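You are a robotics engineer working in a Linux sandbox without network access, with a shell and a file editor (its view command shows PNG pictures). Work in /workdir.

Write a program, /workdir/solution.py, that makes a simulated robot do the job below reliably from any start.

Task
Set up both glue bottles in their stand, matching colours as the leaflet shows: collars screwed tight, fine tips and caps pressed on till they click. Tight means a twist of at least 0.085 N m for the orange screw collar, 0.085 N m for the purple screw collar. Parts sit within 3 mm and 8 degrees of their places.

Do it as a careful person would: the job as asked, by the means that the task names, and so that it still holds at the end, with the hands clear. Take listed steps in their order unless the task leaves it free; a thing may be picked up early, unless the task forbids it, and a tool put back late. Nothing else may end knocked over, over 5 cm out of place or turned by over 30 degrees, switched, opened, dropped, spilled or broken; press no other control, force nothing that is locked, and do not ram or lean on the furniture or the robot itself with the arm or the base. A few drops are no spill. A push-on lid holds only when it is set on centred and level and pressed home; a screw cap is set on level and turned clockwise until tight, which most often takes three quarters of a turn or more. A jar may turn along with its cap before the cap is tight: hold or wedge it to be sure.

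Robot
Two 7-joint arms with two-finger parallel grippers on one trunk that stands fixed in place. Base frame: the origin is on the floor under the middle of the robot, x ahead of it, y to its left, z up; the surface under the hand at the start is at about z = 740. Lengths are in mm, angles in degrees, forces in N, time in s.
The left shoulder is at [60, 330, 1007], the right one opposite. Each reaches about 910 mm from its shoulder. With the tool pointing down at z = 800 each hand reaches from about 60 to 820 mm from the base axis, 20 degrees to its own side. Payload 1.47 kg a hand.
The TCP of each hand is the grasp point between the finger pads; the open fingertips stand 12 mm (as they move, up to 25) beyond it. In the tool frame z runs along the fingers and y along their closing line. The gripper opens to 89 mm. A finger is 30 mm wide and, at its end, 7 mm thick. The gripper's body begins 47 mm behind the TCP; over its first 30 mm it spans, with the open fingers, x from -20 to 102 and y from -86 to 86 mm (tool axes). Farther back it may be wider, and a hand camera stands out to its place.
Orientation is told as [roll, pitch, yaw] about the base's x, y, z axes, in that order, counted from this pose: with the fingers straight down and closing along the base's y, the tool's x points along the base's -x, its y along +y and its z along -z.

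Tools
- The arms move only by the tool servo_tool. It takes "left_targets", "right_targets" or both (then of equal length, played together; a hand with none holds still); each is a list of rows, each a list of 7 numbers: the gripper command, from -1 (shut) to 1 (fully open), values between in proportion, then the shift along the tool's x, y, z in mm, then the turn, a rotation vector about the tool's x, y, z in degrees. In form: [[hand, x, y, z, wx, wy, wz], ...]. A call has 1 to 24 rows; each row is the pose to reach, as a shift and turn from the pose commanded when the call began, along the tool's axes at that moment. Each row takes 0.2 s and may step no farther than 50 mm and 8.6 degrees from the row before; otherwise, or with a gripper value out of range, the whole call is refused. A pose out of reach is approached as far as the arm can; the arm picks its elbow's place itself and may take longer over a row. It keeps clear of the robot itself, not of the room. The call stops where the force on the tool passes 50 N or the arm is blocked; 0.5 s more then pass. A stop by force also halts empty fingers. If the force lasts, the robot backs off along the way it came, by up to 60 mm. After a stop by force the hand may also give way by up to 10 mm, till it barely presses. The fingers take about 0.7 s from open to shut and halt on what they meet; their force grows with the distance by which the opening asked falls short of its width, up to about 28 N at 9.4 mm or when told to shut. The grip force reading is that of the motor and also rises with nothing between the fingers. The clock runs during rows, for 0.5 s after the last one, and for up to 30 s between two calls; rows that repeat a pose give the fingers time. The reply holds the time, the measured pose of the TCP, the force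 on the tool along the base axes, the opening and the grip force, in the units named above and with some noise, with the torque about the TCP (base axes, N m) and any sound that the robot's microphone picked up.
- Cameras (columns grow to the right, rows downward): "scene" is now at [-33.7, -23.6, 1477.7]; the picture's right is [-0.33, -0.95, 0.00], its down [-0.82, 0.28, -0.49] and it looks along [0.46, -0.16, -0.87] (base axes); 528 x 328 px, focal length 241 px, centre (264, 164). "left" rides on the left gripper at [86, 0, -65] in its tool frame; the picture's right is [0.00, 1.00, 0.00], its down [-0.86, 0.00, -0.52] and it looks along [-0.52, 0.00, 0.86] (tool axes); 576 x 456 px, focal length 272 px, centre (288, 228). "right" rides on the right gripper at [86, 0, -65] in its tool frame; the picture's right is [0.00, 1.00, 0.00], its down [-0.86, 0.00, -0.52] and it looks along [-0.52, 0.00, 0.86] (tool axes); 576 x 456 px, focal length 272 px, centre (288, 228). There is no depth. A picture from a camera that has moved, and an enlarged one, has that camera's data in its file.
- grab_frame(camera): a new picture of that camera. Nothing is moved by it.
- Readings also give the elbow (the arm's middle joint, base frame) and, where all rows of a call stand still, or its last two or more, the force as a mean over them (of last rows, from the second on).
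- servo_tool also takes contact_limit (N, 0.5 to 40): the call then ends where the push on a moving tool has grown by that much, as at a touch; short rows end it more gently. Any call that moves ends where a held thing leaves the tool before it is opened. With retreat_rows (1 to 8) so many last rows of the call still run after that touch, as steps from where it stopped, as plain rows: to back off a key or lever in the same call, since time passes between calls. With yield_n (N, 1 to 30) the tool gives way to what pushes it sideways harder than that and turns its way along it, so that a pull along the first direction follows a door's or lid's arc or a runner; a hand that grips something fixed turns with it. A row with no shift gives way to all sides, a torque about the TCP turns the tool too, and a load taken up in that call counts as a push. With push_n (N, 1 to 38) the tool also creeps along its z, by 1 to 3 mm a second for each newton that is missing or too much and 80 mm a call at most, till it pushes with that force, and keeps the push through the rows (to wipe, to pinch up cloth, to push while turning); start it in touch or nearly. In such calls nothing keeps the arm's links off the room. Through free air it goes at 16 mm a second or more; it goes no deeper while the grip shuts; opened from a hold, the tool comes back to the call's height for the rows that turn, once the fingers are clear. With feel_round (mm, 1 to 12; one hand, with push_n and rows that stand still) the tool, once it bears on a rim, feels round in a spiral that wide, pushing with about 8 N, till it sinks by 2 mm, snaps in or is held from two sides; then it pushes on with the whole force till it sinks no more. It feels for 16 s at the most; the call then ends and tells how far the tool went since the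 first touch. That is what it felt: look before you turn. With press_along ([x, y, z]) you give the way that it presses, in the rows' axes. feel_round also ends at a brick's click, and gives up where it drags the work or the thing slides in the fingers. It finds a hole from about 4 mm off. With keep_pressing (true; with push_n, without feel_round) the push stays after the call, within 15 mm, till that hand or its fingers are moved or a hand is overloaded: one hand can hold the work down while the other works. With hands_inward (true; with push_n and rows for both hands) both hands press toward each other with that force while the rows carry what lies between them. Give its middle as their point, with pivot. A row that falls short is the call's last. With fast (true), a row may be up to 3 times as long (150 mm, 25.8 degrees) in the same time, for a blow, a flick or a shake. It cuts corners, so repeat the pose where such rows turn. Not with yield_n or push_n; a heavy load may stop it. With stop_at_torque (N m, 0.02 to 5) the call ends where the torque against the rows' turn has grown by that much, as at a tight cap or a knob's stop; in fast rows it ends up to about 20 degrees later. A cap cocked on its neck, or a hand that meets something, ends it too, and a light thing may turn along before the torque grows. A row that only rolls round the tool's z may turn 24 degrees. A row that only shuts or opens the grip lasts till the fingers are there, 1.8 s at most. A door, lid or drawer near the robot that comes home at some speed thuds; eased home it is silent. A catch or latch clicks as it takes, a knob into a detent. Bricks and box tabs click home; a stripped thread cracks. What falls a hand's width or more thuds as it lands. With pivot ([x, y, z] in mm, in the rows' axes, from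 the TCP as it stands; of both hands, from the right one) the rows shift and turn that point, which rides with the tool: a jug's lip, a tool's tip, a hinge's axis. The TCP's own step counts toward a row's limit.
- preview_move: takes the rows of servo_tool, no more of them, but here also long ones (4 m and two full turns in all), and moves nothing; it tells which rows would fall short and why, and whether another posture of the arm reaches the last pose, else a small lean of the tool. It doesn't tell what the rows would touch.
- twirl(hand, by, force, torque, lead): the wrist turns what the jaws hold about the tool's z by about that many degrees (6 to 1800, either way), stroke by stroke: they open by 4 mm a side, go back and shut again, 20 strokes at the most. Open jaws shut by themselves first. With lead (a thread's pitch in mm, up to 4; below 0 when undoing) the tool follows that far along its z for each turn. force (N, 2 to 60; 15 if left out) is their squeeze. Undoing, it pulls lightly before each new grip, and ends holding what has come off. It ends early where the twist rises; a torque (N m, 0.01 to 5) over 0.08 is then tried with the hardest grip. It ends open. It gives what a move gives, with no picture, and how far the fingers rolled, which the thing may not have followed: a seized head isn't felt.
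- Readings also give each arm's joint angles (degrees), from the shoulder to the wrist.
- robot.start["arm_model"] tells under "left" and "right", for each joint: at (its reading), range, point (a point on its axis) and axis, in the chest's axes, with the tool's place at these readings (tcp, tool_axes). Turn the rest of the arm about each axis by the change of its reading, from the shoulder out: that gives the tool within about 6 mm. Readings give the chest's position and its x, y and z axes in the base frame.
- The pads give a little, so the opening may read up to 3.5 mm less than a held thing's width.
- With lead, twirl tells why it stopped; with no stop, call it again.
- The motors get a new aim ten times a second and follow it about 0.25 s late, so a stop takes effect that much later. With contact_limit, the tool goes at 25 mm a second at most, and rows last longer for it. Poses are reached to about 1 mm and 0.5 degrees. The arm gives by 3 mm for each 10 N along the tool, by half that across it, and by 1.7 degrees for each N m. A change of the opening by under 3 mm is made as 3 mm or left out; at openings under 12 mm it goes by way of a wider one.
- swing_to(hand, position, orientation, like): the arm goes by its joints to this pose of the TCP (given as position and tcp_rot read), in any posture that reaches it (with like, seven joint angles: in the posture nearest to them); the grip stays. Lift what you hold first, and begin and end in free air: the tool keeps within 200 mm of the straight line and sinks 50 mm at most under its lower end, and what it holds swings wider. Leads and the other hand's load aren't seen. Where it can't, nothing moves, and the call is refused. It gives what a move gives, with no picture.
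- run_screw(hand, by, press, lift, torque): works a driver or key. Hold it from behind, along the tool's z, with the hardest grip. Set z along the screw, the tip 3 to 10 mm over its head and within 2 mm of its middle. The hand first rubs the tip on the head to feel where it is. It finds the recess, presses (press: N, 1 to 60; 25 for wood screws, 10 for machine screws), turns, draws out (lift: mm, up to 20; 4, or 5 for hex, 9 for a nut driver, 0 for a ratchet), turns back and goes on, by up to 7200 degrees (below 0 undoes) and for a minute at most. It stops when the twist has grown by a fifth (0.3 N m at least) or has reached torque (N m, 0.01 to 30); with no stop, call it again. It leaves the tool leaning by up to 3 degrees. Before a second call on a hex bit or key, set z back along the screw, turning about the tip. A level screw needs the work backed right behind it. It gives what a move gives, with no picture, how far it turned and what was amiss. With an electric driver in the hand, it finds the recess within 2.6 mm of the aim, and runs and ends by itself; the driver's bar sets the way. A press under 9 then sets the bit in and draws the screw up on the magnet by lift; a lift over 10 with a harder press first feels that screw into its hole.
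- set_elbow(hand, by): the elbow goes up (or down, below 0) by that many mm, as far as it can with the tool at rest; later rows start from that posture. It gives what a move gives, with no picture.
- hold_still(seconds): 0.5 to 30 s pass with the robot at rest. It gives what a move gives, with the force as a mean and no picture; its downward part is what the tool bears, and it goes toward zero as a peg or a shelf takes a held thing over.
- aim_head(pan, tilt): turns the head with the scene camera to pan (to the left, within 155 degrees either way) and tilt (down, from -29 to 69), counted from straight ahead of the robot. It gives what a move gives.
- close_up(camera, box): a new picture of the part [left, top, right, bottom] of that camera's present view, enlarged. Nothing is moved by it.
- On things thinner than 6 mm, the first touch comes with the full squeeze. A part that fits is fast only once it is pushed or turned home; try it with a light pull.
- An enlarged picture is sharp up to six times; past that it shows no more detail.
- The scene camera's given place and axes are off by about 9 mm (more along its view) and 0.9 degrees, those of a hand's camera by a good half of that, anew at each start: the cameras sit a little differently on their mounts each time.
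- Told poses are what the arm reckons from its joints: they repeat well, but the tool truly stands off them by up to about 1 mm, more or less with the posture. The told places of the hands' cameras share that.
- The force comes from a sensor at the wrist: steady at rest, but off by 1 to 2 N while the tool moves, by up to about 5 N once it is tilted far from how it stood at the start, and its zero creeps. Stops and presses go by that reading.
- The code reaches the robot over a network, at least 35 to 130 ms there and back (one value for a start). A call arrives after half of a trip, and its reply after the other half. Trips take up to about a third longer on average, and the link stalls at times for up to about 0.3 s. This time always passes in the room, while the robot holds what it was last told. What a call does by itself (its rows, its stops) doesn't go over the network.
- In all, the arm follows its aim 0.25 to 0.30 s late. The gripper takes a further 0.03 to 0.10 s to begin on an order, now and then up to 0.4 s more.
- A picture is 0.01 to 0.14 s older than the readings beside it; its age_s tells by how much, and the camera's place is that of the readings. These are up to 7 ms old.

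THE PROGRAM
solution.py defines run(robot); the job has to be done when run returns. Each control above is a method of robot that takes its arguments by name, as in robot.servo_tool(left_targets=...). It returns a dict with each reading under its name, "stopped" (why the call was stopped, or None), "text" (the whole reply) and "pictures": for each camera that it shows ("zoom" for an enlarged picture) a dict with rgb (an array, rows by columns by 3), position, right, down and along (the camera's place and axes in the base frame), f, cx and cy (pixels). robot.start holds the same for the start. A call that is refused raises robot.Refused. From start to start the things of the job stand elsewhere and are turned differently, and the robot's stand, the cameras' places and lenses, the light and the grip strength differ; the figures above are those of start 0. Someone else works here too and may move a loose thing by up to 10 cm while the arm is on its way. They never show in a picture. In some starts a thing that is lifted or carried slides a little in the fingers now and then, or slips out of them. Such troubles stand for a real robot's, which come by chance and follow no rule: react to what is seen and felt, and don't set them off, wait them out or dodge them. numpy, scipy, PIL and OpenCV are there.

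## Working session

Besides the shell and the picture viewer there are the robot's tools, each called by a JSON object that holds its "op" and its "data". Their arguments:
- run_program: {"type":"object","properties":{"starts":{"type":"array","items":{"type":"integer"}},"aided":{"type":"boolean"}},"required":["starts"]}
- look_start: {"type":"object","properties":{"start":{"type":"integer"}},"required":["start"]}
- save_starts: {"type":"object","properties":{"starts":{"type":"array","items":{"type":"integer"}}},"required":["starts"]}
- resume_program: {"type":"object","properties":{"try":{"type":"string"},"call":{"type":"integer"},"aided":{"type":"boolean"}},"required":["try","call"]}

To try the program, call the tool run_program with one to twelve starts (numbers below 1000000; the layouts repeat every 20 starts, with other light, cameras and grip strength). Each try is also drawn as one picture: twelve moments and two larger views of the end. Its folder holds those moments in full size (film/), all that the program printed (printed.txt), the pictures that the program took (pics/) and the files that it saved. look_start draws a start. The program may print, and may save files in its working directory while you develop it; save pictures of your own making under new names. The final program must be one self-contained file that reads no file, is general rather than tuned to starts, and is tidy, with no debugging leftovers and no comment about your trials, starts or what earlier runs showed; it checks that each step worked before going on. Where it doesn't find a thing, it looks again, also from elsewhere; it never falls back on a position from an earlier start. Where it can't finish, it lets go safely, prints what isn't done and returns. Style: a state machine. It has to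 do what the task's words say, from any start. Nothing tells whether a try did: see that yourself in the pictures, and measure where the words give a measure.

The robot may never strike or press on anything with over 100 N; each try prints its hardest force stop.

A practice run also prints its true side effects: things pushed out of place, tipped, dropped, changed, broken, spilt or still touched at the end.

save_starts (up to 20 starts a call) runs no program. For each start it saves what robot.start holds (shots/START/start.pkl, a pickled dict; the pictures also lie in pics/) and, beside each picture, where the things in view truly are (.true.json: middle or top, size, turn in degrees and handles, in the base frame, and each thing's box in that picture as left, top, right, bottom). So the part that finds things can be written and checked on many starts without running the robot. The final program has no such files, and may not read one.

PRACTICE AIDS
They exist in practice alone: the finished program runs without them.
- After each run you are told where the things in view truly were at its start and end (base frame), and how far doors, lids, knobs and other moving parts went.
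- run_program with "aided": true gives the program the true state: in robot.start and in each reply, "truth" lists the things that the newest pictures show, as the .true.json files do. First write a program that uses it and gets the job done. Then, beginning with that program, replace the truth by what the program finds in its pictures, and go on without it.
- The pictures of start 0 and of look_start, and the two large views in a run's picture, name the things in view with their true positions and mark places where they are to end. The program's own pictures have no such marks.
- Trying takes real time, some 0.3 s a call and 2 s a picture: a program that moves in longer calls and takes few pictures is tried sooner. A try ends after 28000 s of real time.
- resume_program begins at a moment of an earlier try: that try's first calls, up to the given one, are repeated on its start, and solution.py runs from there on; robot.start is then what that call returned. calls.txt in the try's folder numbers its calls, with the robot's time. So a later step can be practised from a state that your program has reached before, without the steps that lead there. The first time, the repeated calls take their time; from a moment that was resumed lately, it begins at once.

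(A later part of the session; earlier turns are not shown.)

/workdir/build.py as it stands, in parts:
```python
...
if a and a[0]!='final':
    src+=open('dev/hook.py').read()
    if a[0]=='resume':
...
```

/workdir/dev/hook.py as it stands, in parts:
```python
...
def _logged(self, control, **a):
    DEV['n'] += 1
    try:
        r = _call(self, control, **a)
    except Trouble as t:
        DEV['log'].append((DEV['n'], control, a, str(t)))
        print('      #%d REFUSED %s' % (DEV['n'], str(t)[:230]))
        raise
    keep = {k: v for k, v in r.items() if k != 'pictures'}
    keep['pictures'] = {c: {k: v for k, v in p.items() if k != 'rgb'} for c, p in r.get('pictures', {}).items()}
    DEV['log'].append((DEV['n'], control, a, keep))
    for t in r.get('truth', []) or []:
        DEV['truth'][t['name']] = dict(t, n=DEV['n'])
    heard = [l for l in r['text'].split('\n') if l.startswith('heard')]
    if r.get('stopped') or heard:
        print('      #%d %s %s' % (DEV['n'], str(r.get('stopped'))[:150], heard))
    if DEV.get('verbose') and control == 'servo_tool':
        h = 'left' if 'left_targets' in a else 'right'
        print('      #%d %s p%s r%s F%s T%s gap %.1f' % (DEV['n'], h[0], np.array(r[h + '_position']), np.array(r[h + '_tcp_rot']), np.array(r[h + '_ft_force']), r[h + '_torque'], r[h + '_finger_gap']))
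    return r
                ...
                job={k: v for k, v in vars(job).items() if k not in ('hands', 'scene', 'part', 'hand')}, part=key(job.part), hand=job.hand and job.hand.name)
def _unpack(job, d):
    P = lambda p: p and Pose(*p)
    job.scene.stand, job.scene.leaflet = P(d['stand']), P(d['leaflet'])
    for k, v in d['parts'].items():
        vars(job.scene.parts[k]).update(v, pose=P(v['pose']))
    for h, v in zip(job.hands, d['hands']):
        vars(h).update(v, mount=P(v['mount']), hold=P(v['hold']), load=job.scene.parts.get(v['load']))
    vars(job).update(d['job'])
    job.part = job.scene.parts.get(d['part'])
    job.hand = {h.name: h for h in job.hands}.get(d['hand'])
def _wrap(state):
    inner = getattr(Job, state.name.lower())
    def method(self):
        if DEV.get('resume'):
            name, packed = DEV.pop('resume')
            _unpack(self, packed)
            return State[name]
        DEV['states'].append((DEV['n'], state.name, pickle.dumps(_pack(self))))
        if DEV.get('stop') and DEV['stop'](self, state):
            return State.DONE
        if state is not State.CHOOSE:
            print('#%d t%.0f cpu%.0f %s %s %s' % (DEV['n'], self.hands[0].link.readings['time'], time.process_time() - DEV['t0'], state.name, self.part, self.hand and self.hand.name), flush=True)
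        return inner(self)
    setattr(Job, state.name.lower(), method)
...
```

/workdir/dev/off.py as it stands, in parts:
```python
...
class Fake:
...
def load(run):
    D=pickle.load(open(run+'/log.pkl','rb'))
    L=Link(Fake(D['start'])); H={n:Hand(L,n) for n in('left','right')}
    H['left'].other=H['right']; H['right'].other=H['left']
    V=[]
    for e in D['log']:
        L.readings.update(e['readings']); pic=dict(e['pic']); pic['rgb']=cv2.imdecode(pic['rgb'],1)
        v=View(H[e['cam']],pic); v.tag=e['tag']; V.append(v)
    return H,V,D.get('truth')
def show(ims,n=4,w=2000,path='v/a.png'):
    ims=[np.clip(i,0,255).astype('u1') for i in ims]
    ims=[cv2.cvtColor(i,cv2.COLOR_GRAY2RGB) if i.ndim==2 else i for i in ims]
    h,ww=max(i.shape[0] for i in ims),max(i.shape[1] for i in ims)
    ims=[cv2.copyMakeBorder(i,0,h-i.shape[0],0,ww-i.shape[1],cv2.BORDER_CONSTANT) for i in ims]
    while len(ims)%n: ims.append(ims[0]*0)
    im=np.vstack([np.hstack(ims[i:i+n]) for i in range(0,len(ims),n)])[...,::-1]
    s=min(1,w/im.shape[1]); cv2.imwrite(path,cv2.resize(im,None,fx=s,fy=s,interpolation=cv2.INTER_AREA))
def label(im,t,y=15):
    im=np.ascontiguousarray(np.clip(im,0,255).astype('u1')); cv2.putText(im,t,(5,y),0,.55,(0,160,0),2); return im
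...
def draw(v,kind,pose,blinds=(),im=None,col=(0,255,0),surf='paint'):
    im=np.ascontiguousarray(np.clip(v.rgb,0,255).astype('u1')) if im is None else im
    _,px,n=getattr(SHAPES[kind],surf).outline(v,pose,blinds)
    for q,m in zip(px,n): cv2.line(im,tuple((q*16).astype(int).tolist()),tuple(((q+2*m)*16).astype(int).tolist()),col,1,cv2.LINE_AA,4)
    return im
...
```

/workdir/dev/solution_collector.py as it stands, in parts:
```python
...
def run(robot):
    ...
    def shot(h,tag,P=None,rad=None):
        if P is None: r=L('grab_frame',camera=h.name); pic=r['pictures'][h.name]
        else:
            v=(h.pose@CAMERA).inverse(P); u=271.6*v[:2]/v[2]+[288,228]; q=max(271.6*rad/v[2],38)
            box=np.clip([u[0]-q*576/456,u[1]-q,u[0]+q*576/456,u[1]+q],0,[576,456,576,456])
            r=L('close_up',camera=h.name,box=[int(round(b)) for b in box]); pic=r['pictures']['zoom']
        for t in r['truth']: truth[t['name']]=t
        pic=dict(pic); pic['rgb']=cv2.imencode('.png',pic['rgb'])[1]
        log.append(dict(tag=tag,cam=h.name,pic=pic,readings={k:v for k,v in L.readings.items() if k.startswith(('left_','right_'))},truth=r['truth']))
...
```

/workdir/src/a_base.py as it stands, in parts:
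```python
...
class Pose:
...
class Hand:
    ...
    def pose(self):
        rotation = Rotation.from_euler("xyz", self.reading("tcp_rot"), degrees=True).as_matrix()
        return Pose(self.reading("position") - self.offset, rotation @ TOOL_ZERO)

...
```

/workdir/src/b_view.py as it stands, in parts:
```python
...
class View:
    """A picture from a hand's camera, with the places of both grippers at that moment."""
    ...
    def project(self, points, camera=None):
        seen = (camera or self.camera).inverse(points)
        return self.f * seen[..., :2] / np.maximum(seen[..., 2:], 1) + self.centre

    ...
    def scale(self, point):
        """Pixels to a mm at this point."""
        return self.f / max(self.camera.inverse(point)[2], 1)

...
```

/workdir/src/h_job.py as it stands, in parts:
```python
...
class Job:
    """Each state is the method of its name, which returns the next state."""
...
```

```bash
cd /workdir && grep -v '^      #[0-9]* [lr] p' runs/026_start1/printed.txt | cut -c1-190 | head -230
```

```text
#0 t0 cpu0 SURVEY None None
    #57 recog orange collar sup 0.83 miss 0.19 c[443.   68.5 761.2] tilt 0.8 hd 94 | err[-0.   0.5  0.2] tilt 0 yaw 45.0
    #62 recog orange bottle sup 0.85 miss 0.13 c[ 541.1 -242.2  787.8] tilt 0.1 hd 75 | err[0.1 0.8 0.8] tilt 0 yaw -106.0
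    #62 recog orange cap sup 0.97 miss 0.12 c[ 491.2 -299.8  755.8] tilt 90.3 hd -168 | err[ 0.2  0.2 -0.2] tilt 90 yaw -167.0
    #66 recog orange tip sup 0.93 miss 0.16 c[ 318.9 -115.9  755.4] tilt 89.2 hd -131 | err[-0.1  0.1 -0.6] tilt 90 yaw -131.0
    #71 recog purple bottle sup 0.91 miss 0.07 c[533.  176.5 787.5] tilt 0.0 hd 146 | err[-0.   0.5  0.5] tilt 0 yaw -34.0
    #71 recog purple cap sup 0.88 miss 0.17 c[454.5 165.7 755.8] tilt 90.5 hd 124 | err[-0.5  0.7 -0.2] tilt 90 yaw 117.0
    #76 recog purple collar sup 0.93 miss 0.12 c[ 349.5 -385.8  752.1] tilt 0.7 hd 99 | err[0.5 0.2 0.1] tilt 0 yaw -125.0
    #76 recog purple tip sup 0.88 miss 0.19 c[ 368.  -347.3  755.4] tilt 89.6 hd 10 | err[-0.   0.7 -0.6] tilt 90 yaw 10.0
#76 t141 cpu9 FIND orange bottle None
    #80 recog orange bottle sup 0.86 miss 0.14 c[ 541.6 -242.4  787.8] tilt 0.0 hd 74 | err[0.6 0.6 0.8] tilt 0 yaw -106.0
#80 t147 cpu10 PICK orange bottle None
    #84 reach_for orange bottle sup 0.82 miss 0.13 c[ 541.6 -241.9  787.6] tilt 0.0 hd 73 | err[0.6 1.1 0.6] tilt 0 yaw -106.0
    #88 shut right gap 24.7 for 25.3
#89 t162 cpu10 ALIGN orange bottle right
    #96 measure_hold orange bottle sup 0.80 miss 0.18 c[480.5 -28.9 831.8] tilt 0.2 hd -90 | err[ 0.5  0.1 -0.2] tilt 0 yaw 91.0
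    #99 measure_hold orange bottle sup 0.72 miss 0.20 c[479.5 -31.4 818.2] tilt 3.6 hd -90 | err[-0.5 -2.4 -1.8] tilt 0 yaw 92.0
    #106 measure_hold orange bottle sup 0.76 miss 0.17 c[480.1 -28.3 823.4] tilt 5.1 hd -90 | err[ 0.1 -0.3  0.4] tilt 4 yaw 92.0
    #111 measure_hold orange bottle sup 0.72 miss 0.19 c[480.2 -28.8 820.7] tilt 1.2 hd -90 | err[0.2 0.2 0.7] tilt 1 yaw 92.0
#111 t186 cpu12 STAND_IN orange bottle right
    #128 press -> (False, np.float64(0.41189491606201045))
#130 t208 cpu12 CHECK orange bottle right
    #136 check orange bottle sup 0.86 miss 0.11 c[480.5 -29.2 793.6] tilt 0.1 hd 92 | err[ 0.5 -0.2  0.6] tilt 0 yaw 92.0
the orange bottle is in its place
#136 t217 cpu13 FIND purple bottle right
    #140 recog purple bottle sup 0.84 miss 0.13 c[533.  176.6 787.6] tilt 0.2 hd 146 | err[-0.   0.6  0.6] tilt 0 yaw -34.0
#140 t224 cpu13 PICK purple bottle right
    #144 reach_for purple bottle sup 0.71 miss 0.21 c[532.7 176.3 787.5] tilt 0.2 hd 146 | err[-0.3  0.3  0.5] tilt 0 yaw -34.0
    #150 shut left gap 24.7 for 25.3
#151 t240 cpu13 ALIGN purple bottle left
    #158 measure_hold purple bottle sup 0.79 miss 0.18 c[ 479.9 -109.6  830.4] tilt 0.4 hd -90 | err[-0.1  0.4  0.4] tilt 1 yaw 90.0
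    #161 measure_hold purple bottle sup 0.88 miss 0.25 c[ 479.8 -107.3  813.9] tilt 16.0 hd -90 | err[-0.2  2.7 -7.1] tilt 0 yaw 89.0
ALIGN: the purple bottle sits askew in the fingers
#161 t252 cpu14 RECOVER purple bottle left
#162 t254 cpu14 LAY_DOWN purple bottle left
      #166 stopped in row 10 (left hand): the force on the tool changed by as much as was asked; the commanded pose now lies on the row's line, as far along as t []
#168 t265 cpu15 FIND purple bottle left
    #173 recog purple bottle sup 0.88 miss 0.12 c[366.3  18.6 787.2] tilt 0.1 hd 88 | err[0.3 0.6 0.2] tilt 0 yaw 88.0
#173 t273 cpu15 PICK purple bottle left
    #177 reach_for purple bottle sup 0.78 miss 0.15 c[366.5  18.5 787.6] tilt 0.1 hd 88 | err[0.5 0.5 0.6] tilt 0 yaw 88.0
    #180 shut right gap 24.7 for 25.3
#181 t287 cpu15 ALIGN purple bottle right
    #188 measure_hold purple bottle sup 0.86 miss 0.13 c[ 480.6 -109.4  831.4] tilt 0.1 hd -90 | err[-0.4  0.6  0.4] tilt 0 yaw -90.0
    #195 measure_hold purple bottle sup 0.85 miss 0.16 c[ 480.  -109.4  821. ] tilt 0.2 hd -90 | err[-0.   0.6  0. ] tilt 0 yaw -90.0
#195 t304 cpu16 STAND_IN purple bottle right
    #211 press -> (False, np.float64(0.10637636096146252))
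#213 t324 cpu16 CHECK purple bottle right
    #219 check purple bottle sup 0.86 miss 0.12 c[ 479.3 -108.9  793.8] tilt 0.4 hd 90 | err[0.3 0.1 0.8] tilt 0 yaw -90.0
the purple bottle is in its place
#219 t334 cpu16 FIND orange collar right
    #225 recog orange collar sup 0.85 miss 0.20 c[443.1  68.1 761.7] tilt 1.5 hd 96 | err[0.1 0.1 0.7] tilt 0 yaw 45.0
#225 t344 cpu16 PICK orange collar right
    #230 reach_for orange collar sup 0.95 miss 0.16 c[442.8  68.4 761.4] tilt 1.3 hd 96 | err[-0.2  0.4  0.4] tilt 0 yaw 45.0
    #233 shut left gap 24.7 for 24.6
#234 t360 cpu16 ALIGN orange collar left
    #241 measure_hold orange collar sup 0.89 miss 0.19 c[480.3 -28.8 860.8] tilt 3.2 hd 136 | err[ 0.3  0.2 -0.2] tilt 1 yaw 84.0
    #241 measure_fitted orange bottle sup 0.81 miss 0.12 c[481.1 -29.  793.2] tilt 0.0 hd 92 | err[ 1.1 -0.   0.2] tilt 0 yaw 92.0
    #244 measure_hold orange collar sup 0.88 miss 0.17 c[481.7 -29.  849.8] tilt 0.5 hd 136 | err[0.7 0.  0.8] tilt 4 yaw 84.0
    #244 measure_fitted orange bottle sup 0.80 miss 0.12 c[480.3 -28.6 793.2] tilt 0.0 hd 92 | err[0.3 0.4 0.2] tilt 0 yaw 92.0
    #251 measure_hold orange collar sup 0.91 miss 0.17 c[480.6 -29.  850.1] tilt 0.2 hd 136 | err[0.6 0.  0.1] tilt 4 yaw 84.0
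    #251 measure_fitted orange bottle sup 0.80 miss 0.11 c[480.3 -28.8 793.3] tilt 0.0 hd 92 | err[0.3 0.2 0.3] tilt 0 yaw 92.0
#251 t375 cpu17 START_THREAD orange collar left
    #260 press -> (False, np.float64(12.409196282572566))
    #261 roll 150 -> False z 859.0 yaw 120 twist 0.000 Fz 3.9
#261 t393 cpu17 SCREW orange collar left
    #264 roll -249 -> False z 848.9 yaw 10 twist 0.000 Fz 0.5
    #266 shut left gap 23.9 for 24.7
    #267 roll 260 -> False z 846.9 yaw 109 twist 0.020 Fz 0.3
    #270 roll -260 -> False z 848.5 yaw 10 twist 0.000 Fz 0.1
    #272 shut left gap 24.7 for 24.7
    #273 roll 260 -> False z 847.9 yaw 109 twist 0.000 Fz 0.1
    #276 roll -260 -> False z 849.4 yaw 10 twist 0.000 Fz 0.4
    #279 shut left gap 24.7 for 24.7
    #280 roll 260 -> False z 847.7 yaw 109 twist 0.010 Fz 0.2
    #283 roll -260 -> False z 849.2 yaw 10 twist -0.010 Fz 0.3
    #286 shut left gap 23.9 for 24.7
    #287 roll 260 -> False z 847.7 yaw 109 twist 0.000 Fz 0.4
    #290 roll -260 -> False z 848.7 yaw 10 twist -0.010 Fz 0.3
    #293 shut left gap 24.7 for 24.7
    #294 roll 260 -> False z 847.2 yaw 110 twist 0.000 Fz 0.7
    #297 roll -260 -> False z 848.8 yaw 10 twist 0.000 Fz 0.4
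    #299 shut left gap 24.7 for 24.7
    #300 roll 260 -> False z 847.7 yaw 109 twist 0.000 Fz 0.4
    #303 roll -260 -> False z 848.9 yaw 10 twist 0.000 Fz 0.4
    #305 shut left gap 24.4 for 24.7
    #306 roll 260 -> False z 847.7 yaw 109 twist 0.020 Fz 0.2
    #309 roll -260 -> False z 848.3 yaw 10 twist 0.000 Fz 0.0
    #311 shut left gap 24.7 for 24.7
      #312 stopped in row 15 (left hand): the torque grew by the amount asked; the commanded pose is now the measured one []
    #312 roll 260 -> True z 847.7 yaw -175 twist -0.010 Fz 0.1
    #313 roll 4 -> False z 847.7 yaw -179 twist 0.050 Fz 0.5
    #314 roll 4 -> False z 847.7 yaw 177 twist 0.110 Fz 0.3
    #315 roll 4 -> False z 847.7 yaw 174 twist 0.140 Fz 0.5
    #316 roll -12 -> False z 847.7 yaw -175 twist 0.000 Fz 0.3
#318 t513 cpu17 CHECK orange collar left
    #323 measure_fitted orange bottle sup 0.85 miss 0.11 c[480.1 -29.2 793.7] tilt 0.0 hd 91 | err[ 0.1 -0.2  0.7] tilt 0 yaw 91.0
    #323 check orange collar sup 0.80 miss 0.27 c[480.1 -28.9 831.9] tilt 4.8 hd 91 | err[ 0.1  0.1 -0.1] tilt 0 yaw 92.0
the orange collar is in its place
#323 t519 cpu17 FIND purple collar left
    #329 recog purple collar sup 0.90 miss 0.14 c[ 349.5 -386.1  752.2] tilt 0.7 hd 88 | err[ 0.5 -0.1  0.2] tilt 0 yaw -125.0
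#329 t529 cpu18 PICK purple collar left
    #334 reach_for purple collar sup 0.86 miss 0.19 c[ 349.5 -385.4  752.2] tilt 0.6 hd 88 | err[0.5 0.6 0.2] tilt 0 yaw -125.0
    #337 shut right gap 24.4 for 24.7
#338 t544 cpu18 ALIGN purple collar right
    #345 measure_hold purple collar sup 0.85 miss 0.21 c[ 480.6 -109.1  860.7] tilt 1.3 hd 165 | err[ 0.6 -0.1 -0.3] tilt 1 yaw -49.0
    #345 measure_fitted purple bottle sup 0.82 miss 0.11 c[ 479.2 -108.8  793.9] tilt 0.1 hd 91 | err[0.2 0.2 0.9] tilt 0 yaw -91.0
    #350 measure_hold purple collar sup 0.85 miss 0.22 c[ 478.9 -108.9  850.4] tilt 0.2 hd 165 | err[-0.1  0.1  0.4] tilt 0 yaw -49.0
    #350 measure_fitted purple bottle sup 0.79 miss 0.13 c[ 478.7 -108.6  794. ] tilt 0.0 hd 91 | err[-0.3  0.4  1. ] tilt 0 yaw -91.0
#350 t557 cpu18 START_THREAD purple collar right
    #361 press -> (False, np.float64(10.832265633697148))
    #362 roll 112 -> False z 859.3 yaw 158 twist 0.020 Fz 3.7
#362 t576 cpu19 SCREW purple collar right
    #365 roll -280 -> False z 846.8 yaw 78 twist 0.000 Fz 0.1
    #370 shut right gap 24.7 for 24.4
    #371 roll 260 -> False z 847.4 yaw 178 twist 0.010 Fz 0.1
    #374 roll -260 -> False z 850.2 yaw 78 twist 0.000 Fz 0.3
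    #379 shut right gap 24.4 for 24.4
    #380 roll 260 -> False z 848.2 yaw 178 twist 0.010 Fz 0.4
    #383 roll -260 -> False z 849.4 yaw 78 twist 0.010 Fz 0.2
    #384 shut right gap 24.7 for 24.4
    #385 roll 260 -> False z 848.3 yaw 178 twist 0.020 Fz 0.2
    #388 roll -260 -> False z 849.7 yaw 78 twist 0.000 Fz 0.8
    #390 shut right gap 24.7 for 24.4
    #391 roll 260 -> False z 848.5 yaw 178 twist 0.030 Fz 0.4
    #394 roll -260 -> False z 849.0 yaw 78 twist 0.010 Fz 0.3
    #395 shut right gap 23.9 for 24.4
    #396 roll 260 -> False z 848.1 yaw 178 twist 0.010 Fz 0.0
    #399 roll -260 -> False z 848.8 yaw 78 twist 0.010 Fz 0.1
    #400 shut right gap 24.7 for 24.4
    #401 roll 260 -> False z 847.3 yaw 178 twist 0.020 Fz 0.4
    #404 roll -260 -> False z 849.3 yaw 78 twist 0.010 Fz -0.1
    #405 shut right gap 24.7 for 24.4
    #406 roll 260 -> False z 848.5 yaw 178 twist 0.030 Fz 0.2
    #409 roll -260 -> False z 849.4 yaw 78 twist 0.020 Fz 0.5
    #411 shut right gap 23.9 for 24.4
      #412 stopped in row 19 (right hand): the torque grew by the amount asked; the commanded pose is now the measured one []
    #412 roll 260 -> True z 848.2 yaw -149 twist 0.010 Fz 0.2
    #413 roll 4 -> False z 848.2 yaw -153 twist 0.010 Fz 0.2
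    #414 roll 4 -> False z 848.2 yaw -157 twist 0.010 Fz 0.2
    #415 roll 4 -> False z 848.6 yaw -160 twist 0.150 Fz 0.1
    #416 roll -12 -> False z 848.4 yaw -149 twist 0.010 Fz 0.4
#418 t694 cpu19 CHECK purple collar right
    #423 measure_fitted purple bottle sup 0.87 miss 0.11 c[ 479.  -108.9  793.4] tilt 0.0 hd 92 | err[-0.   1.1  0.4] tilt 0 yaw -89.0
    #423 check purple collar sup 0.75 miss 0.30 c[ 479.  -109.1  831.6] tilt 2.4 hd 88 | err[ 0.   0.9 -0.4] tilt 0 yaw -43.0
the purple collar is in its place
#423 t700 cpu19 FIND orange tip right
    #427 recog orange tip sup 0.92 miss 0.15 c[ 319.9 -116.9  755.2] tilt 89.0 hd -132 | err[-0.1  0.1 -0.8] tilt 90 yaw -42.0
#427 t707 cpu20 PICK orange tip right
    #432 reach_for orange tip sup 0.90 miss 0.22 c[ 320.2 -116.3  756.2] tilt 89.3 hd -132 | err[0.2 0.7 0.2] tilt 90 yaw -42.0
    #438 shut right gap 13.3 for 13.9
#439 t724 cpu20 HAND_OVER orange tip right
    #445 measure_hold orange tip sup 0.98 miss 0.14 c[355.4  13.8 885.5] tilt 46.1 hd 90 | err[-0.6 -0.2 -0.5] tilt 46 yaw -110.0
    #449 shut left gap 8.8 for 9.3
#451 t739 cpu20 ALIGN orange tip left
    #457 measure_hold orange tip sup 0.91 miss 0.17 c[481.  -29.2 878.6] tilt 1.0 hd -95 | err[ 1.  -0.2 -0.4] tilt 2 yaw -14.0
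    #457 measure_fitted orange collar sup 0.72 miss 0.27 c[479.7 -29.5 832. ] tilt 0.1 hd 92 | err[ 0.7  0.5 -0. ] tilt 0 yaw 92.0
    #461 measure_hold orange tip sup 0.94 miss 0.13 c[479.8 -29.5 867.2] tilt 0.3 hd -95 | err[-0.2  0.5  0.2] tilt 2 yaw -14.0
    #461 measure_fitted orange collar sup 0.72 miss 0.27 c[479.3 -29.4 831.7] tilt 0.1 hd 92 | err[ 0.3  0.6 -0.3] tilt 0 yaw 92.0
#461 t752 cpu20 PRESS orange tip left
      #471 None ['heard: snap']
    #476 press -> (True, np.float64(0.6776512339724832))
#478 t771 cpu20 CHECK orange tip left
    #484 measure_fitted orange bottle sup 0.86 miss 0.15 c[479.5 -29.1 793.4] tilt 0.0 hd 90 | err[ 0.5 -0.1  0.4] tilt 0 yaw 91.0
    #484 measure_fitted orange collar sup 0.70 miss 0.26 c[479.5 -29.  831.6] tilt 0.1 hd 93 | err[ 0.5  0.  -0.4] tilt 0 yaw 92.0
    #484 check orange tip sup 0.97 miss 0.13 c[479.4 -29.1 853.9] tilt 0.2 hd 90 | err[ 0.4 -0.1 -0.1] tilt 0 yaw -14.0
the orange tip is in its place
#484 t780 cpu21 FIND purple tip left
    #490 recog purple tip sup 0.93 miss 0.16 c[ 367.2 -345.6  755.2] tilt 90.0 hd 9 | err[ 0.2  0.4 -0.8] tilt 90 yaw 100.0
#490 t789 cpu21 PICK purple tip left
    #495 reach_for purple tip sup 0.89 miss 0.21 c[ 367.3 -345.4  755.9] tilt 89.9 hd 10 | err[ 0.3  0.6 -0.1] tilt 90 yaw 100.0
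    #498 shut right gap 12.7 for 13.8
#499 t802 cpu21 HAND_OVER purple tip right
    #505 measure_hold purple tip sup 0.94 miss 0.13 c[355.5  13.7 884.5] tilt 45.9 hd 90 | err[ 0.5  0.7 -0.5] tilt 45 yaw -112.0
    #512 shut left gap 8.8 for 9.3
#514 t822 cpu21 ALIGN purple tip left
    #520 measure_hold purple tip sup 0.92 miss 0.15 c[ 478.5 -109.6  878.3] tilt 0.2 hd 68 | err[0.5 0.4 0.3] tilt 1 yaw 164.0
    #520 measure_fitted purple collar sup 0.73 miss 0.23 c[ 478.9 -109.7  831.9] tilt 0.1 hd 88 | err[-0.1  0.3 -0.1] tilt 0 yaw -43.0
    #525 measure_hold purple tip sup 0.98 miss 0.11 c[ 478.6 -109.5  867.6] tilt 0.6 hd 68 | err[ 0.6  0.5 -0.4] tilt 0 yaw 164.0
    #525 measure_fitted purple collar sup 0.73 miss 0.23 c[ 479.  -109.5  831.6] tilt 0.1 hd 87 | err[-0.   0.5 -0.4] tilt 0 yaw -43.0
#525 t836 cpu21 PRESS purple tip left
      #536 None ['heard: snap']
    #542 press -> (True, np.float64(0.5238477181194412))
#544 t857 cpu22 CHECK purple tip left
    #550 measure_fitted purple bottle sup 0.88 miss 0.10 c[ 479.  -109.4  793.4] tilt 0.0 hd 93 | err[-0.   0.6  0.4] tilt 0 yaw -88.0
    #550 measure_fitted purple collar sup 0.75 miss 0.23 c[ 479.  -109.5  831.5] tilt 0.1 hd 89 | err[-0.   0.5 -0.5] tilt 0 yaw -42.0
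    #550 check purple tip sup 0.98 miss 0.12 c[ 478.9 -109.3  853.8] tilt 0.7 hd 87 | err[-0.1  0.7 -0.2] tilt 0 yaw 164.0
the purple tip is in its place
#550 t865 cpu22 FIND orange cap left
    #554 recog orange cap sup 0.97 miss 0.11 c[ 491.5 -301.7  755.7] tilt 90.2 hd -168 | err[ 0.5  0.3 -0.3] tilt 90 yaw -78.0
#554 t872 cpu22 PICK orange cap left
    #559 reach_for orange cap sup 0.99 miss 0.09 c[ 491.9 -301.2  756.5] tilt 90.7 hd -168 | err[0.9 0.8 0.5] tilt 90 yaw -78.0
    #565 shut right gap 14.3 for 15.0
#566 t889 cpu22 HAND_OVER orange cap right
    #573 measure_hold orange cap sup 0.93 miss 0.14 c[355.   11.5 883.7] tilt 44.6 hd 90 | err[ 0.   0.5 -0.3] tilt 45 yaw -108.0
    #577 shut left gap 14.3 for 14.0
#579 t906 cpu22 ALIGN orange cap left
    #585 measure_hold orange cap sup 0.96 miss 0.10 c[480.4 -28.9 904.6] tilt 0.6 hd -98 | err[ 0.4  0.1 -0.4] tilt 0 yaw -13.0
    #585 measure_fitted orange tip sup 0.93 miss 0.18 c[479.6 -28.9 854.1] tilt 0.0 hd 90 | err[-0.4  0.1  0.1] tilt 0 yaw -14.0
    #590 measure_hold orange cap sup 0.95 miss 0.11 c[479.8 -28.7 894.8] tilt 0.4 hd -98 | err[-0.2  0.3 -0.2] tilt 1 yaw -13.0
    #590 measure_fitted orange tip sup 0.97 miss 0.16 c[479.5 -28.6 854. ] tilt 0.0 hd 90 | err[-0.5  0.4 -0. ] tilt 0 yaw -14.0
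#590 t920 cpu23 PRESS orange cap left
      #608 None ['heard: snap']
    #613 press -> (True, np.float64(-0.010548792974873322))
#615 t948 cpu23 CHECK orange cap left
    #621 measure_fitted orange bottle sup 0.81 miss 0.15 c[478.9 -28.2 793.6] tilt 0.0 hd 90 | err[-0.1 -0.2  0.6] tilt 0 yaw 91.0
    #621 measure_fitted orange collar sup 0.74 miss 0.26 c[478.9 -28.1 831.9] tilt 0.1 hd 92 | err[-0.1 -0.1 -0.1] tilt 0 yaw 92.0
    #621 measure_fitted orange tip sup 0.84 miss 0.25 c[478.9 -28.3 854.4] tilt 0.0 hd 90 | err[-0.1 -0.3  0.4] tilt 0 yaw -14.0
    #621 check orange cap sup 0.96 miss 0.11 c[478.9 -28.3 862.1] tilt 0.2 hd 90 | err[-0.1 -0.3  0.1] tilt 0 yaw -13.0
the orange cap is in its place
#621 t956 cpu23 FIND purple cap left
    #625 recog purple cap sup 0.91 miss 0.15 c[456.  166.7 755.7] tilt 90.5 hd 124 | err[ 0.   0.7 -0.3] tilt 90 yaw 34.0
#625 t963 cpu23 PICK purple cap left
    #630 reach_for purple cap sup 0.99 miss 0.08 c[456.  166.3 756.5] tilt 90.7 hd 124 | err[0.  0.3 0.5] tilt 90 yaw 34.0
    #636 shut left gap 14.3 for 15.0
#637 t979 cpu24 HAND_OVER purple cap left
    #642 measure_hold purple cap sup 0.95 miss 0.10 c[355.6 -11.6 883.7] tilt 44.8 hd -90 | err[-0.4  0.4 -0.3] tilt 45 yaw 107.0
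    #649 shut right gap 14.3 for 14.0
#651 t996 cpu24 ALIGN purple cap right
    #659 measure_hold purple cap sup 0.93 miss 0.11 c[ 478.7 -109.7  904.4] tilt 0.5 hd -98 | err[ 0.7  0.3 -0.6] tilt 0 yaw 12.0
    #659 measure_fitted purple tip sup 0.83 miss 0.20 c[ 479.2 -109.4  853.7] tilt 0.0 hd 87 | err[ 0.2  0.6 -0.3] tilt 0 yaw 164.0
    #662 measure_hold purple cap sup 0.95 miss 0.11 c[ 478.7 -109.7  893.9] tilt 0.6 hd -98 | err[-0.3  0.3 -0.1] tilt 1 yaw 12.0
    #662 measure_fitted purple tip sup 0.84 miss 0.20 c[ 479.  -109.6  853.7] tilt 0.0 hd 87 | err[-0.   0.4 -0.3] tilt 0 yaw 164.0
#662 t1011 cpu24 PRESS purple cap right
      #680 None ['heard: snap']
    #685 press -> (True, np.float64(-0.2430454151858612))
#687 t1038 cpu24 CHECK purple cap right
    #693 measure_fitted purple bottle sup 0.88 miss 0.11 c[ 478.5 -109.2  793.6] tilt 0.0 hd 93 | err[-0.5  0.8  0.6] tilt 0 yaw -87.0
    #693 measure_fitted purple collar sup 0.76 miss 0.24 c[ 478.5 -109.3  831.8] tilt 0.1 hd 91 | err[-0.5  0.7 -0.2] tilt 0 yaw -42.0
    #693 measure_fitted purple tip sup 0.84 miss 0.25 c[ 478.4 -109.2  853.9] tilt 0.0 hd 87 | err[-0.6  0.8 -0.1] tilt 0 yaw 164.0
    #693 check purple cap sup 0.97 miss 0.13 c[ 478.5 -109.2  862.1] tilt 0.1 hd 91 | err[-0.5  0.8  0.1] tilt 0 yaw 13.0
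```

View /workdir/runs/026_start1/film.png

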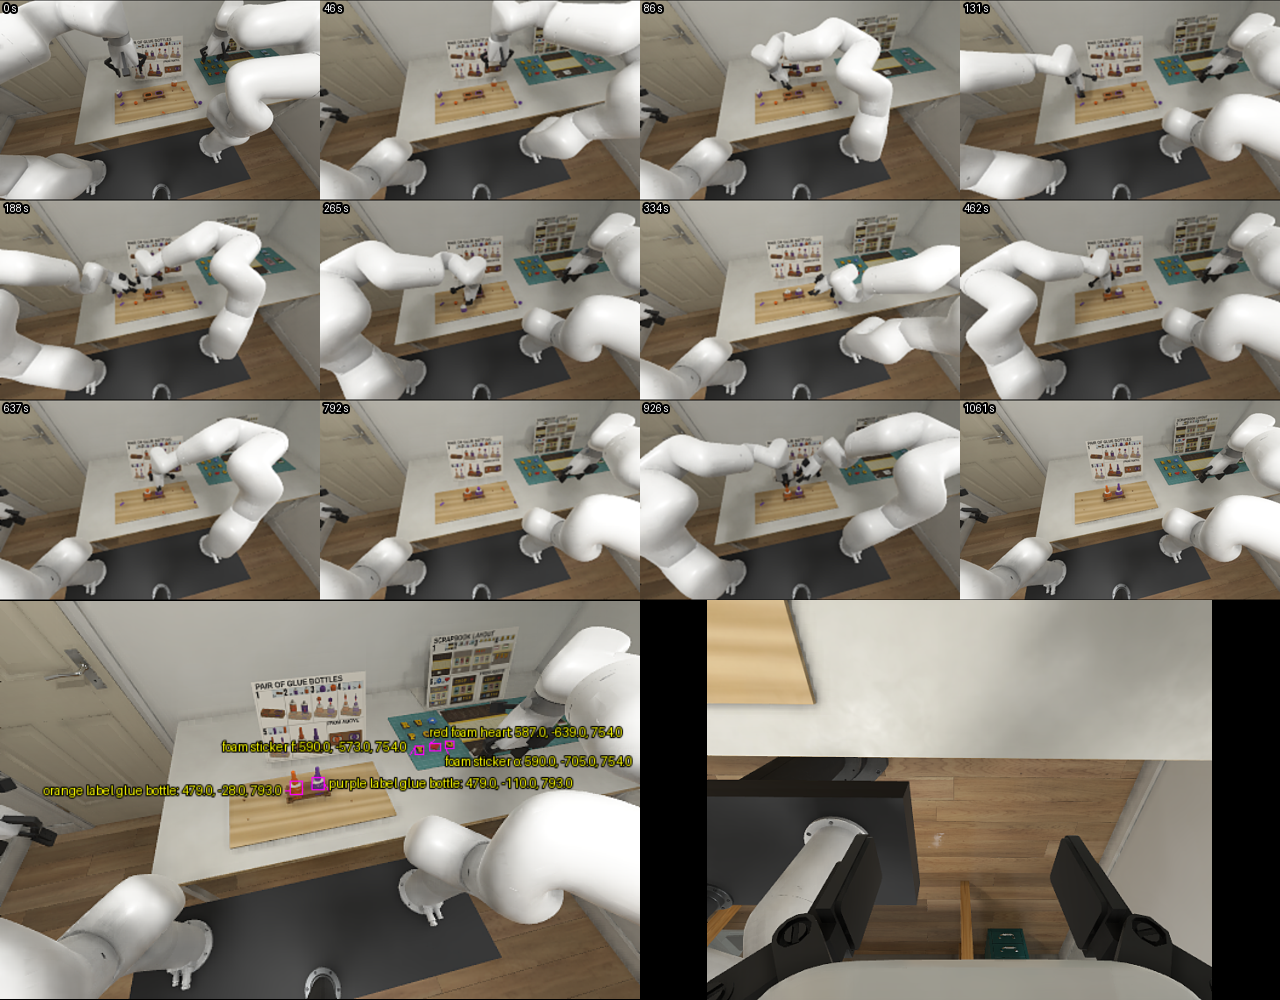

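```bash
cd /workdir && ls runs/026_start1/pics | sed -n 60,90p | tr '\n' ' '; cat > dev/replay.py <<'E'
"""exec after off.py: rebuild views / job state from a dev run"""
import json
class Run:
    def __init__(s,name):
        s.dir='runs/'+name; D=pickle.load(open(s.dir+'/log.pkl','rb')); s.start=D['start']; s.log={e[0]:e for e in D['log']}; s.states=D['states']
        s.files=sorted(glob.glob(s.dir+'/pics/*.png'))
    def picture(s,n,cam):
        f=[f for f in s.files if int(os.path.basename(f).split('_')[0])==n and cam in os.path.basename(f)]
        return cv2.imread(f[0])[...,::-1].copy()
    def job(s,n):
        """job with the latest packed state at or before n, readings at n"""
        j=Job(Fake(s.start)); st=[x for x in s.states if x[0]<=n][-1]; _unpack(j,pickle.loads(st[2])); s.read(j,n); j.state=st[1]; return j
    def read(s,j,n):
        L=j.hands[0].link; L.readings=dict(s.start)
        for k in sorted(s.log):
            if k<=n and isinstance(s.log[k][3],dict): L.readings.update(s.log[k][3])
    def view(s,j,n):
        s.read(j,n); _,c,a,r=s.log[n]; h={h.name:h for h in j.hands}[a['camera']]; cam='zoom' if c=='close_up' else h.name
        return View(h,dict(r['pictures'][cam],rgb=s.picture(n,cam)))
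    def truth(s,n,colour,kind):
        return next((t for t in s.log[n][3].get('truth',[]) if t['name'].startswith(colour) and kind in t['name'] and 'foam' not in t['name']),None)
_h=open('dev/hook.py').read(); exec(_h[_h.index('def _unpack'):_h.index('def _wrap')])
E
cat > t6.py <<'E'
exec(open('dev/off.py').read()); exec(open('dev/replay.py').read())
R=Run('026_start1'); ims=[]
for n in (95,96,98,99,157,158,160,161,187,188,194,195):
    j=R.job(n); v=R.view(j,n); h=j.hand
    ims.append(label(draw(v,'bottle',h.pose@h.hold),str(n)))
show(ims,4)
E
python t6.py
```

```text
081_zoom.png 083_zoom.json 083_zoom.png 087_zoom.json 087_zoom.png 089_zoom.json 089_zoom.png 093_zoom.json 093_zoom.png 095_zoom.json 095_zoom.png 097_zoom.json 097_zoom.png 100_zoom.json 100_zoom.png 104_zoom.json 104_zoom.png 117_zoom.json 117_zoom.png 118_zoom.json 118_zoom.png 120_zoom.json 120_zoom.png 121_zoom.json 121_zoom.png 128_zoom.json 128_zoom.png 129_zoom.json 129_zoom.png 133_zoom.json 133_zoom.png Traceback (most recent call last):
  File "/workdir/t6.py", line 4, in <module>
    j=R.job(n); v=R.view(j,n); h=j.hand
                  ~~~~~~^^^^^
  File "<string>", line 19, in view
  File "<string>", line 9, in picture
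IndexError: list index out of range
```

```bash
cd /workdir && python - <<'E'
import pickle,glob,collections
D=pickle.load(open('runs/026_start1/log.pkl','rb'))
print(collections.Counter((e[1],tuple(e[3]['pictures'])) for e in D['log'] if isinstance(e[3],dict)))
print(len(glob.glob('runs/026_start1/pics/*.png')))
print([e[0] for e in D['log'] if e[1] in('close_up','grab_frame')][:40])
print([f.split('/')[-1] for f in sorted(glob.glob('runs/026_start1/pics/*.png'))][:44])
print(open('runs/026_start1/pics/081_zoom.json').read())
E
sed -n 1,12p runs/026_start1/calls.txt; ls -la --time-style=full-iso runs/026_start1 | head
```

```text
Counter({('servo_tool', ()): 433, ('swing_to', ()): 140, ('close_up', ('zoom',)): 115, ('grab_frame', ('left',)): 6, ('grab_frame', ('right',)): 6})
130
[5, 7, 9, 11, 15, 17, 19, 21, 24, 26, 28, 30, 32, 34, 36, 39, 41, 43, 45, 47, 49, 51, 55, 57, 60, 62, 64, 66, 69, 71, 74, 76, 78, 80, 84, 95, 96, 98, 99, 105]
['000_left.png', '000_right.png', '000_scene.png', '006_left.png', '009_left.png', '011_left.png', '014_left.png', '019_right.png', '021_right.png', '024_right.png', '027_right.png', '031_zoom.png', '034_zoom.png', '036_zoom.png', '039_zoom.png', '041_zoom.png', '044_left.png', '046_left.png', '050_zoom.png', '052_zoom.png', '055_zoom.png', '057_zoom.png', '060_zoom.png', '063_right.png', '065_right.png', '070_zoom.png', '072_zoom.png', '076_zoom.png', '078_zoom.png', '081_zoom.png', '083_zoom.png', '087_zoom.png', '089_zoom.png', '093_zoom.png', '095_zoom.png', '097_zoom.png', '100_zoom.png', '104_zoom.png', '117_zoom.png', '118_zoom.png', '120_zoom.png', '121_zoom.png', '128_zoom.png', '129_zoom.png']
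{"position": [326.4, 18.8, 970.2], "right": [1.0, 0.0026, -0.0002], "down": [0.0023, -0.8578, 0.514], "along": [0.0012, -0.514, -0.8578], "f": 695.4, "cx": 281.6, "cy": 245.9, "age_s": 0.136}
1 2.7 s swing_to
2 7.4 s swing_to
3 8.3 s servo_tool
4 10.6 s swing_to
5 10.7 s grab_frame
6 13.3 s swing_to
7 13.4 s grab_frame
8 17.8 s swing_to
9 18.0 s grab_frame
10 24.1 s swing_to
11 24.2 s grab_frame
12 27.4 s swing_to
total 4168
drwxr-xr-x  4 agent agent    4096 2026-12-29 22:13:58.822711750 +0000 .
drwxr-xr-x 46 agent agent    4096 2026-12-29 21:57:32.434664595 +0000 ..
-rw-r--r--  1 agent agent   15478 1970-01-01 00:00:00.000000000 +0000 calls.txt
drwxr-xr-x  2 agent agent    4096 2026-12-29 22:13:58.782711749 +0000 film
-rw-r--r--  1 agent agent 1441409 1970-01-01 00:00:00.000000000 +0000 film.png
-rw-r--r--  1 agent agent 2651551 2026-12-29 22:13:43.526711019 +0000 log.pkl
drwxr-xr-x  2 agent agent   12288 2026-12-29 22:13:41.458411465 +0000 pics
-rw-r--r--  1 agent agent   30933 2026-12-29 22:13:43.517891844 +0000 printed.txt
-rw-r--r--  1 agent agent   91052 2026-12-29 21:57:32.439942667 +0000 solution.py
```

```bash
cd /workdir && python - <<'E'
s=open('dev/replay.py').read()
a=s.index('        s.files=sorted'); b=s.index('    def job(')
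s=s[:a]+'''        files=sorted(glob.glob(s.dir+'/pics/*.png'),key=lambda f:int(os.path.basename(f).split('_')[0]))
        calls=[n for n,e in s.log.items() if e[1] in('close_up','grab_frame') and isinstance(e[3],dict)]
        s.files=dict(zip(calls[::-1],files[::-1]))
    def picture(s,n,cam): return cv2.imread(s.files[n])[...,::-1].copy()
'''+s[b:]
open('dev/replay.py','w').write(s)
E
python t6.py
```

```text
(no output)
```

View /workdir/v/a.png

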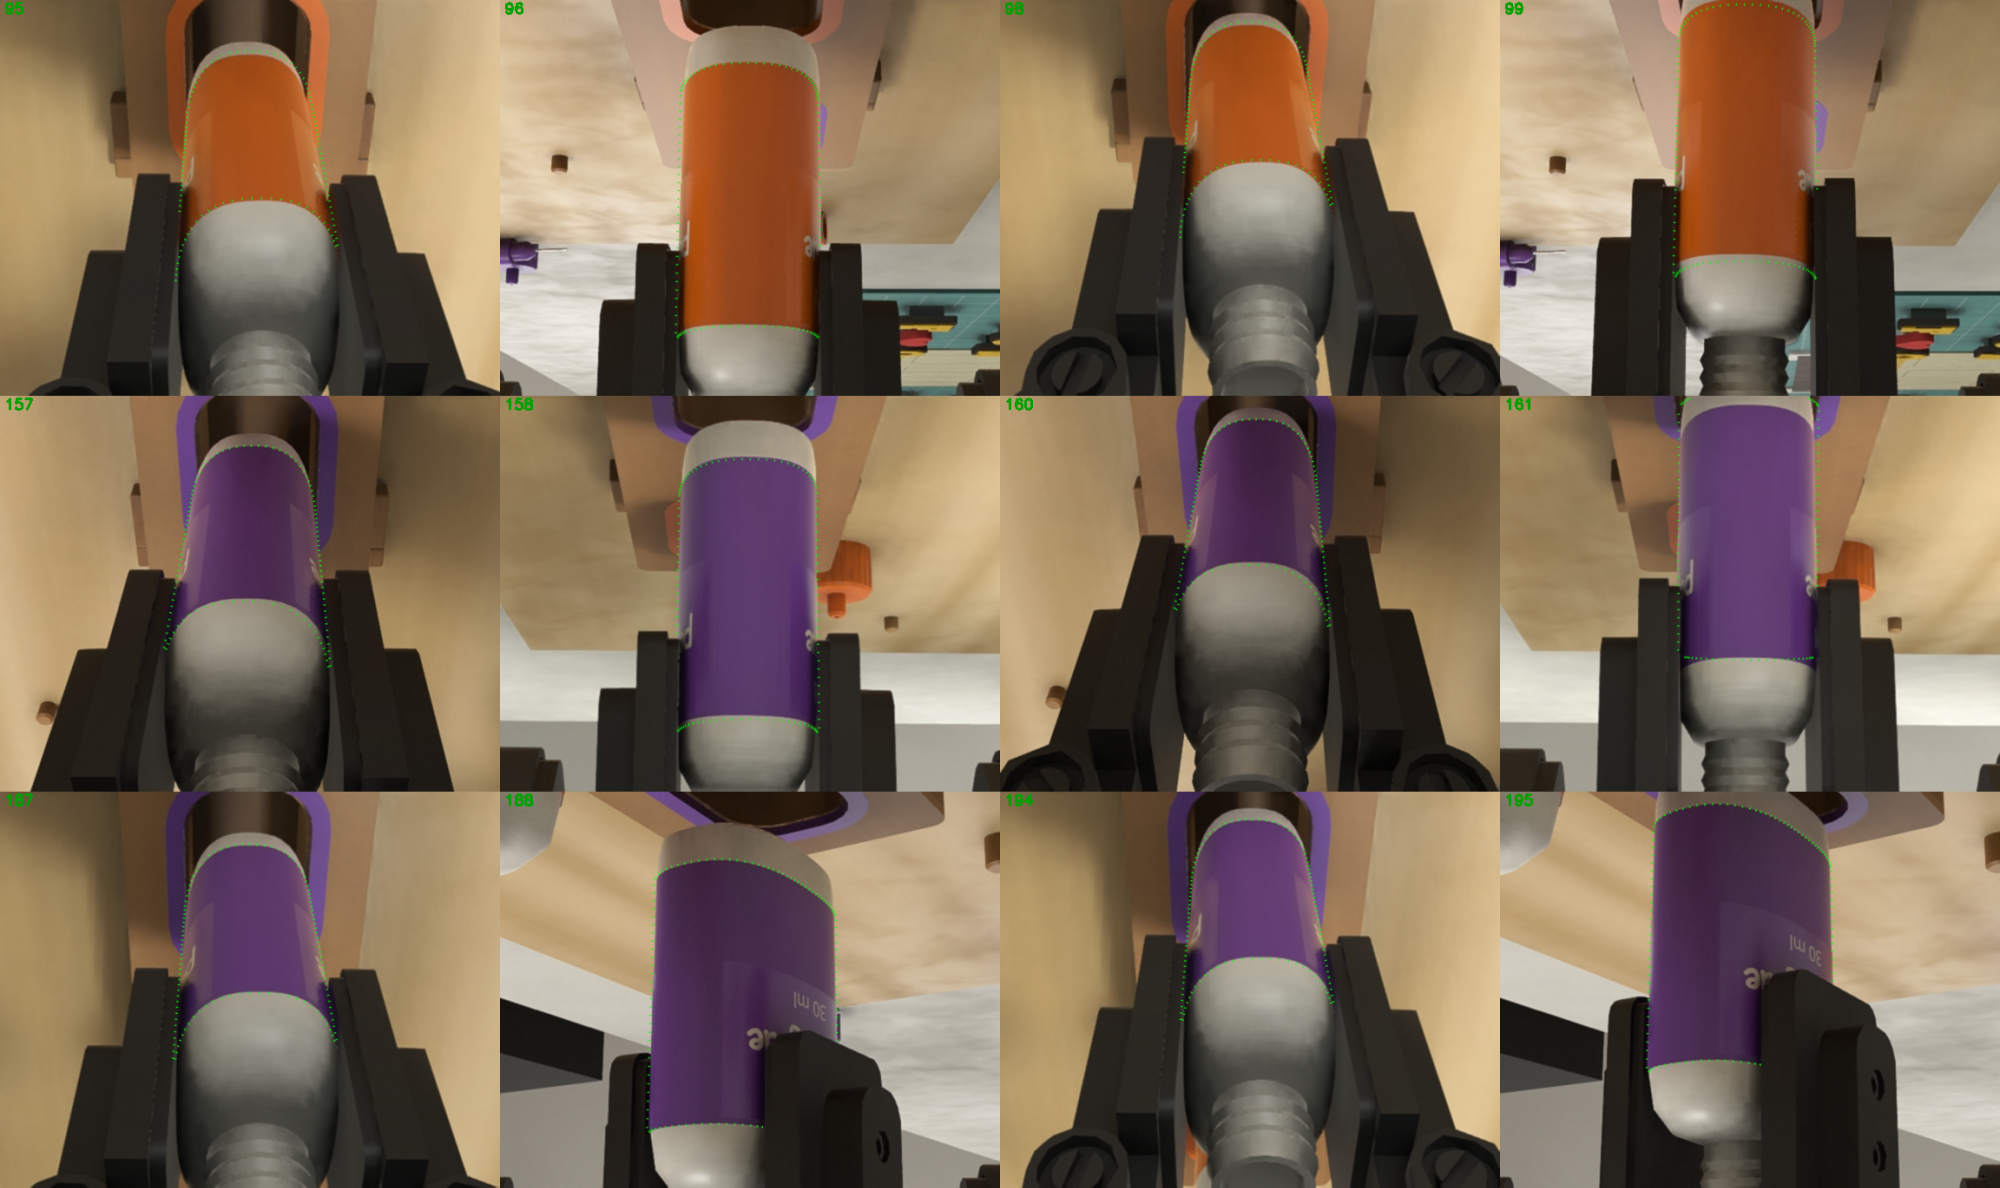

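```bash
cd /workdir && cat > t6.py <<'E'
exec(open('dev/off.py').read()); exec(open('dev/replay.py').read())
R=Run('026_start1'); ims=[]
print([n for n in sorted(R.files) if 230<n<700])
for n,key,m in [(321,('orange','collar'),324),(323,('orange','collar'),324),(421,('purple','collar'),424),(423,('purple','collar'),424),(456,('orange','collar'),462),(457,('orange','collar'),462)]:
    j=R.job(m); v=R.view(j,n); p=j.scene.parts[key]
    im=draw(v,key[1],Pose(p.pose.p,np.eye(3))); c=v.project(p.middle).astype(int); r=int(20*v.scale(p.middle))
    im=cv2.getRectSubPix(im,(2*r,2*r),tuple(map(float,c))); ims.append(label(cv2.resize(im,(600,600),interpolation=cv2.INTER_CUBIC),str(n)))
show(ims,3)
E
python t6.py
```

```text
[240, 241, 243, 244, 250, 251, 321, 323, 327, 329, 334, 344, 345, 349, 350, 421, 423, 425, 427, 432, 444, 445, 456, 457, 460, 461, 482, 484, 488, 490, 495, 504, 505, 519, 520, 524, 525, 548, 550, 552, 554, 559, 572, 573, 584, 585, 589, 590, 619, 621, 623, 625, 630, 641, 642, 658, 659, 661, 662, 691, 693, 697, 699]
```

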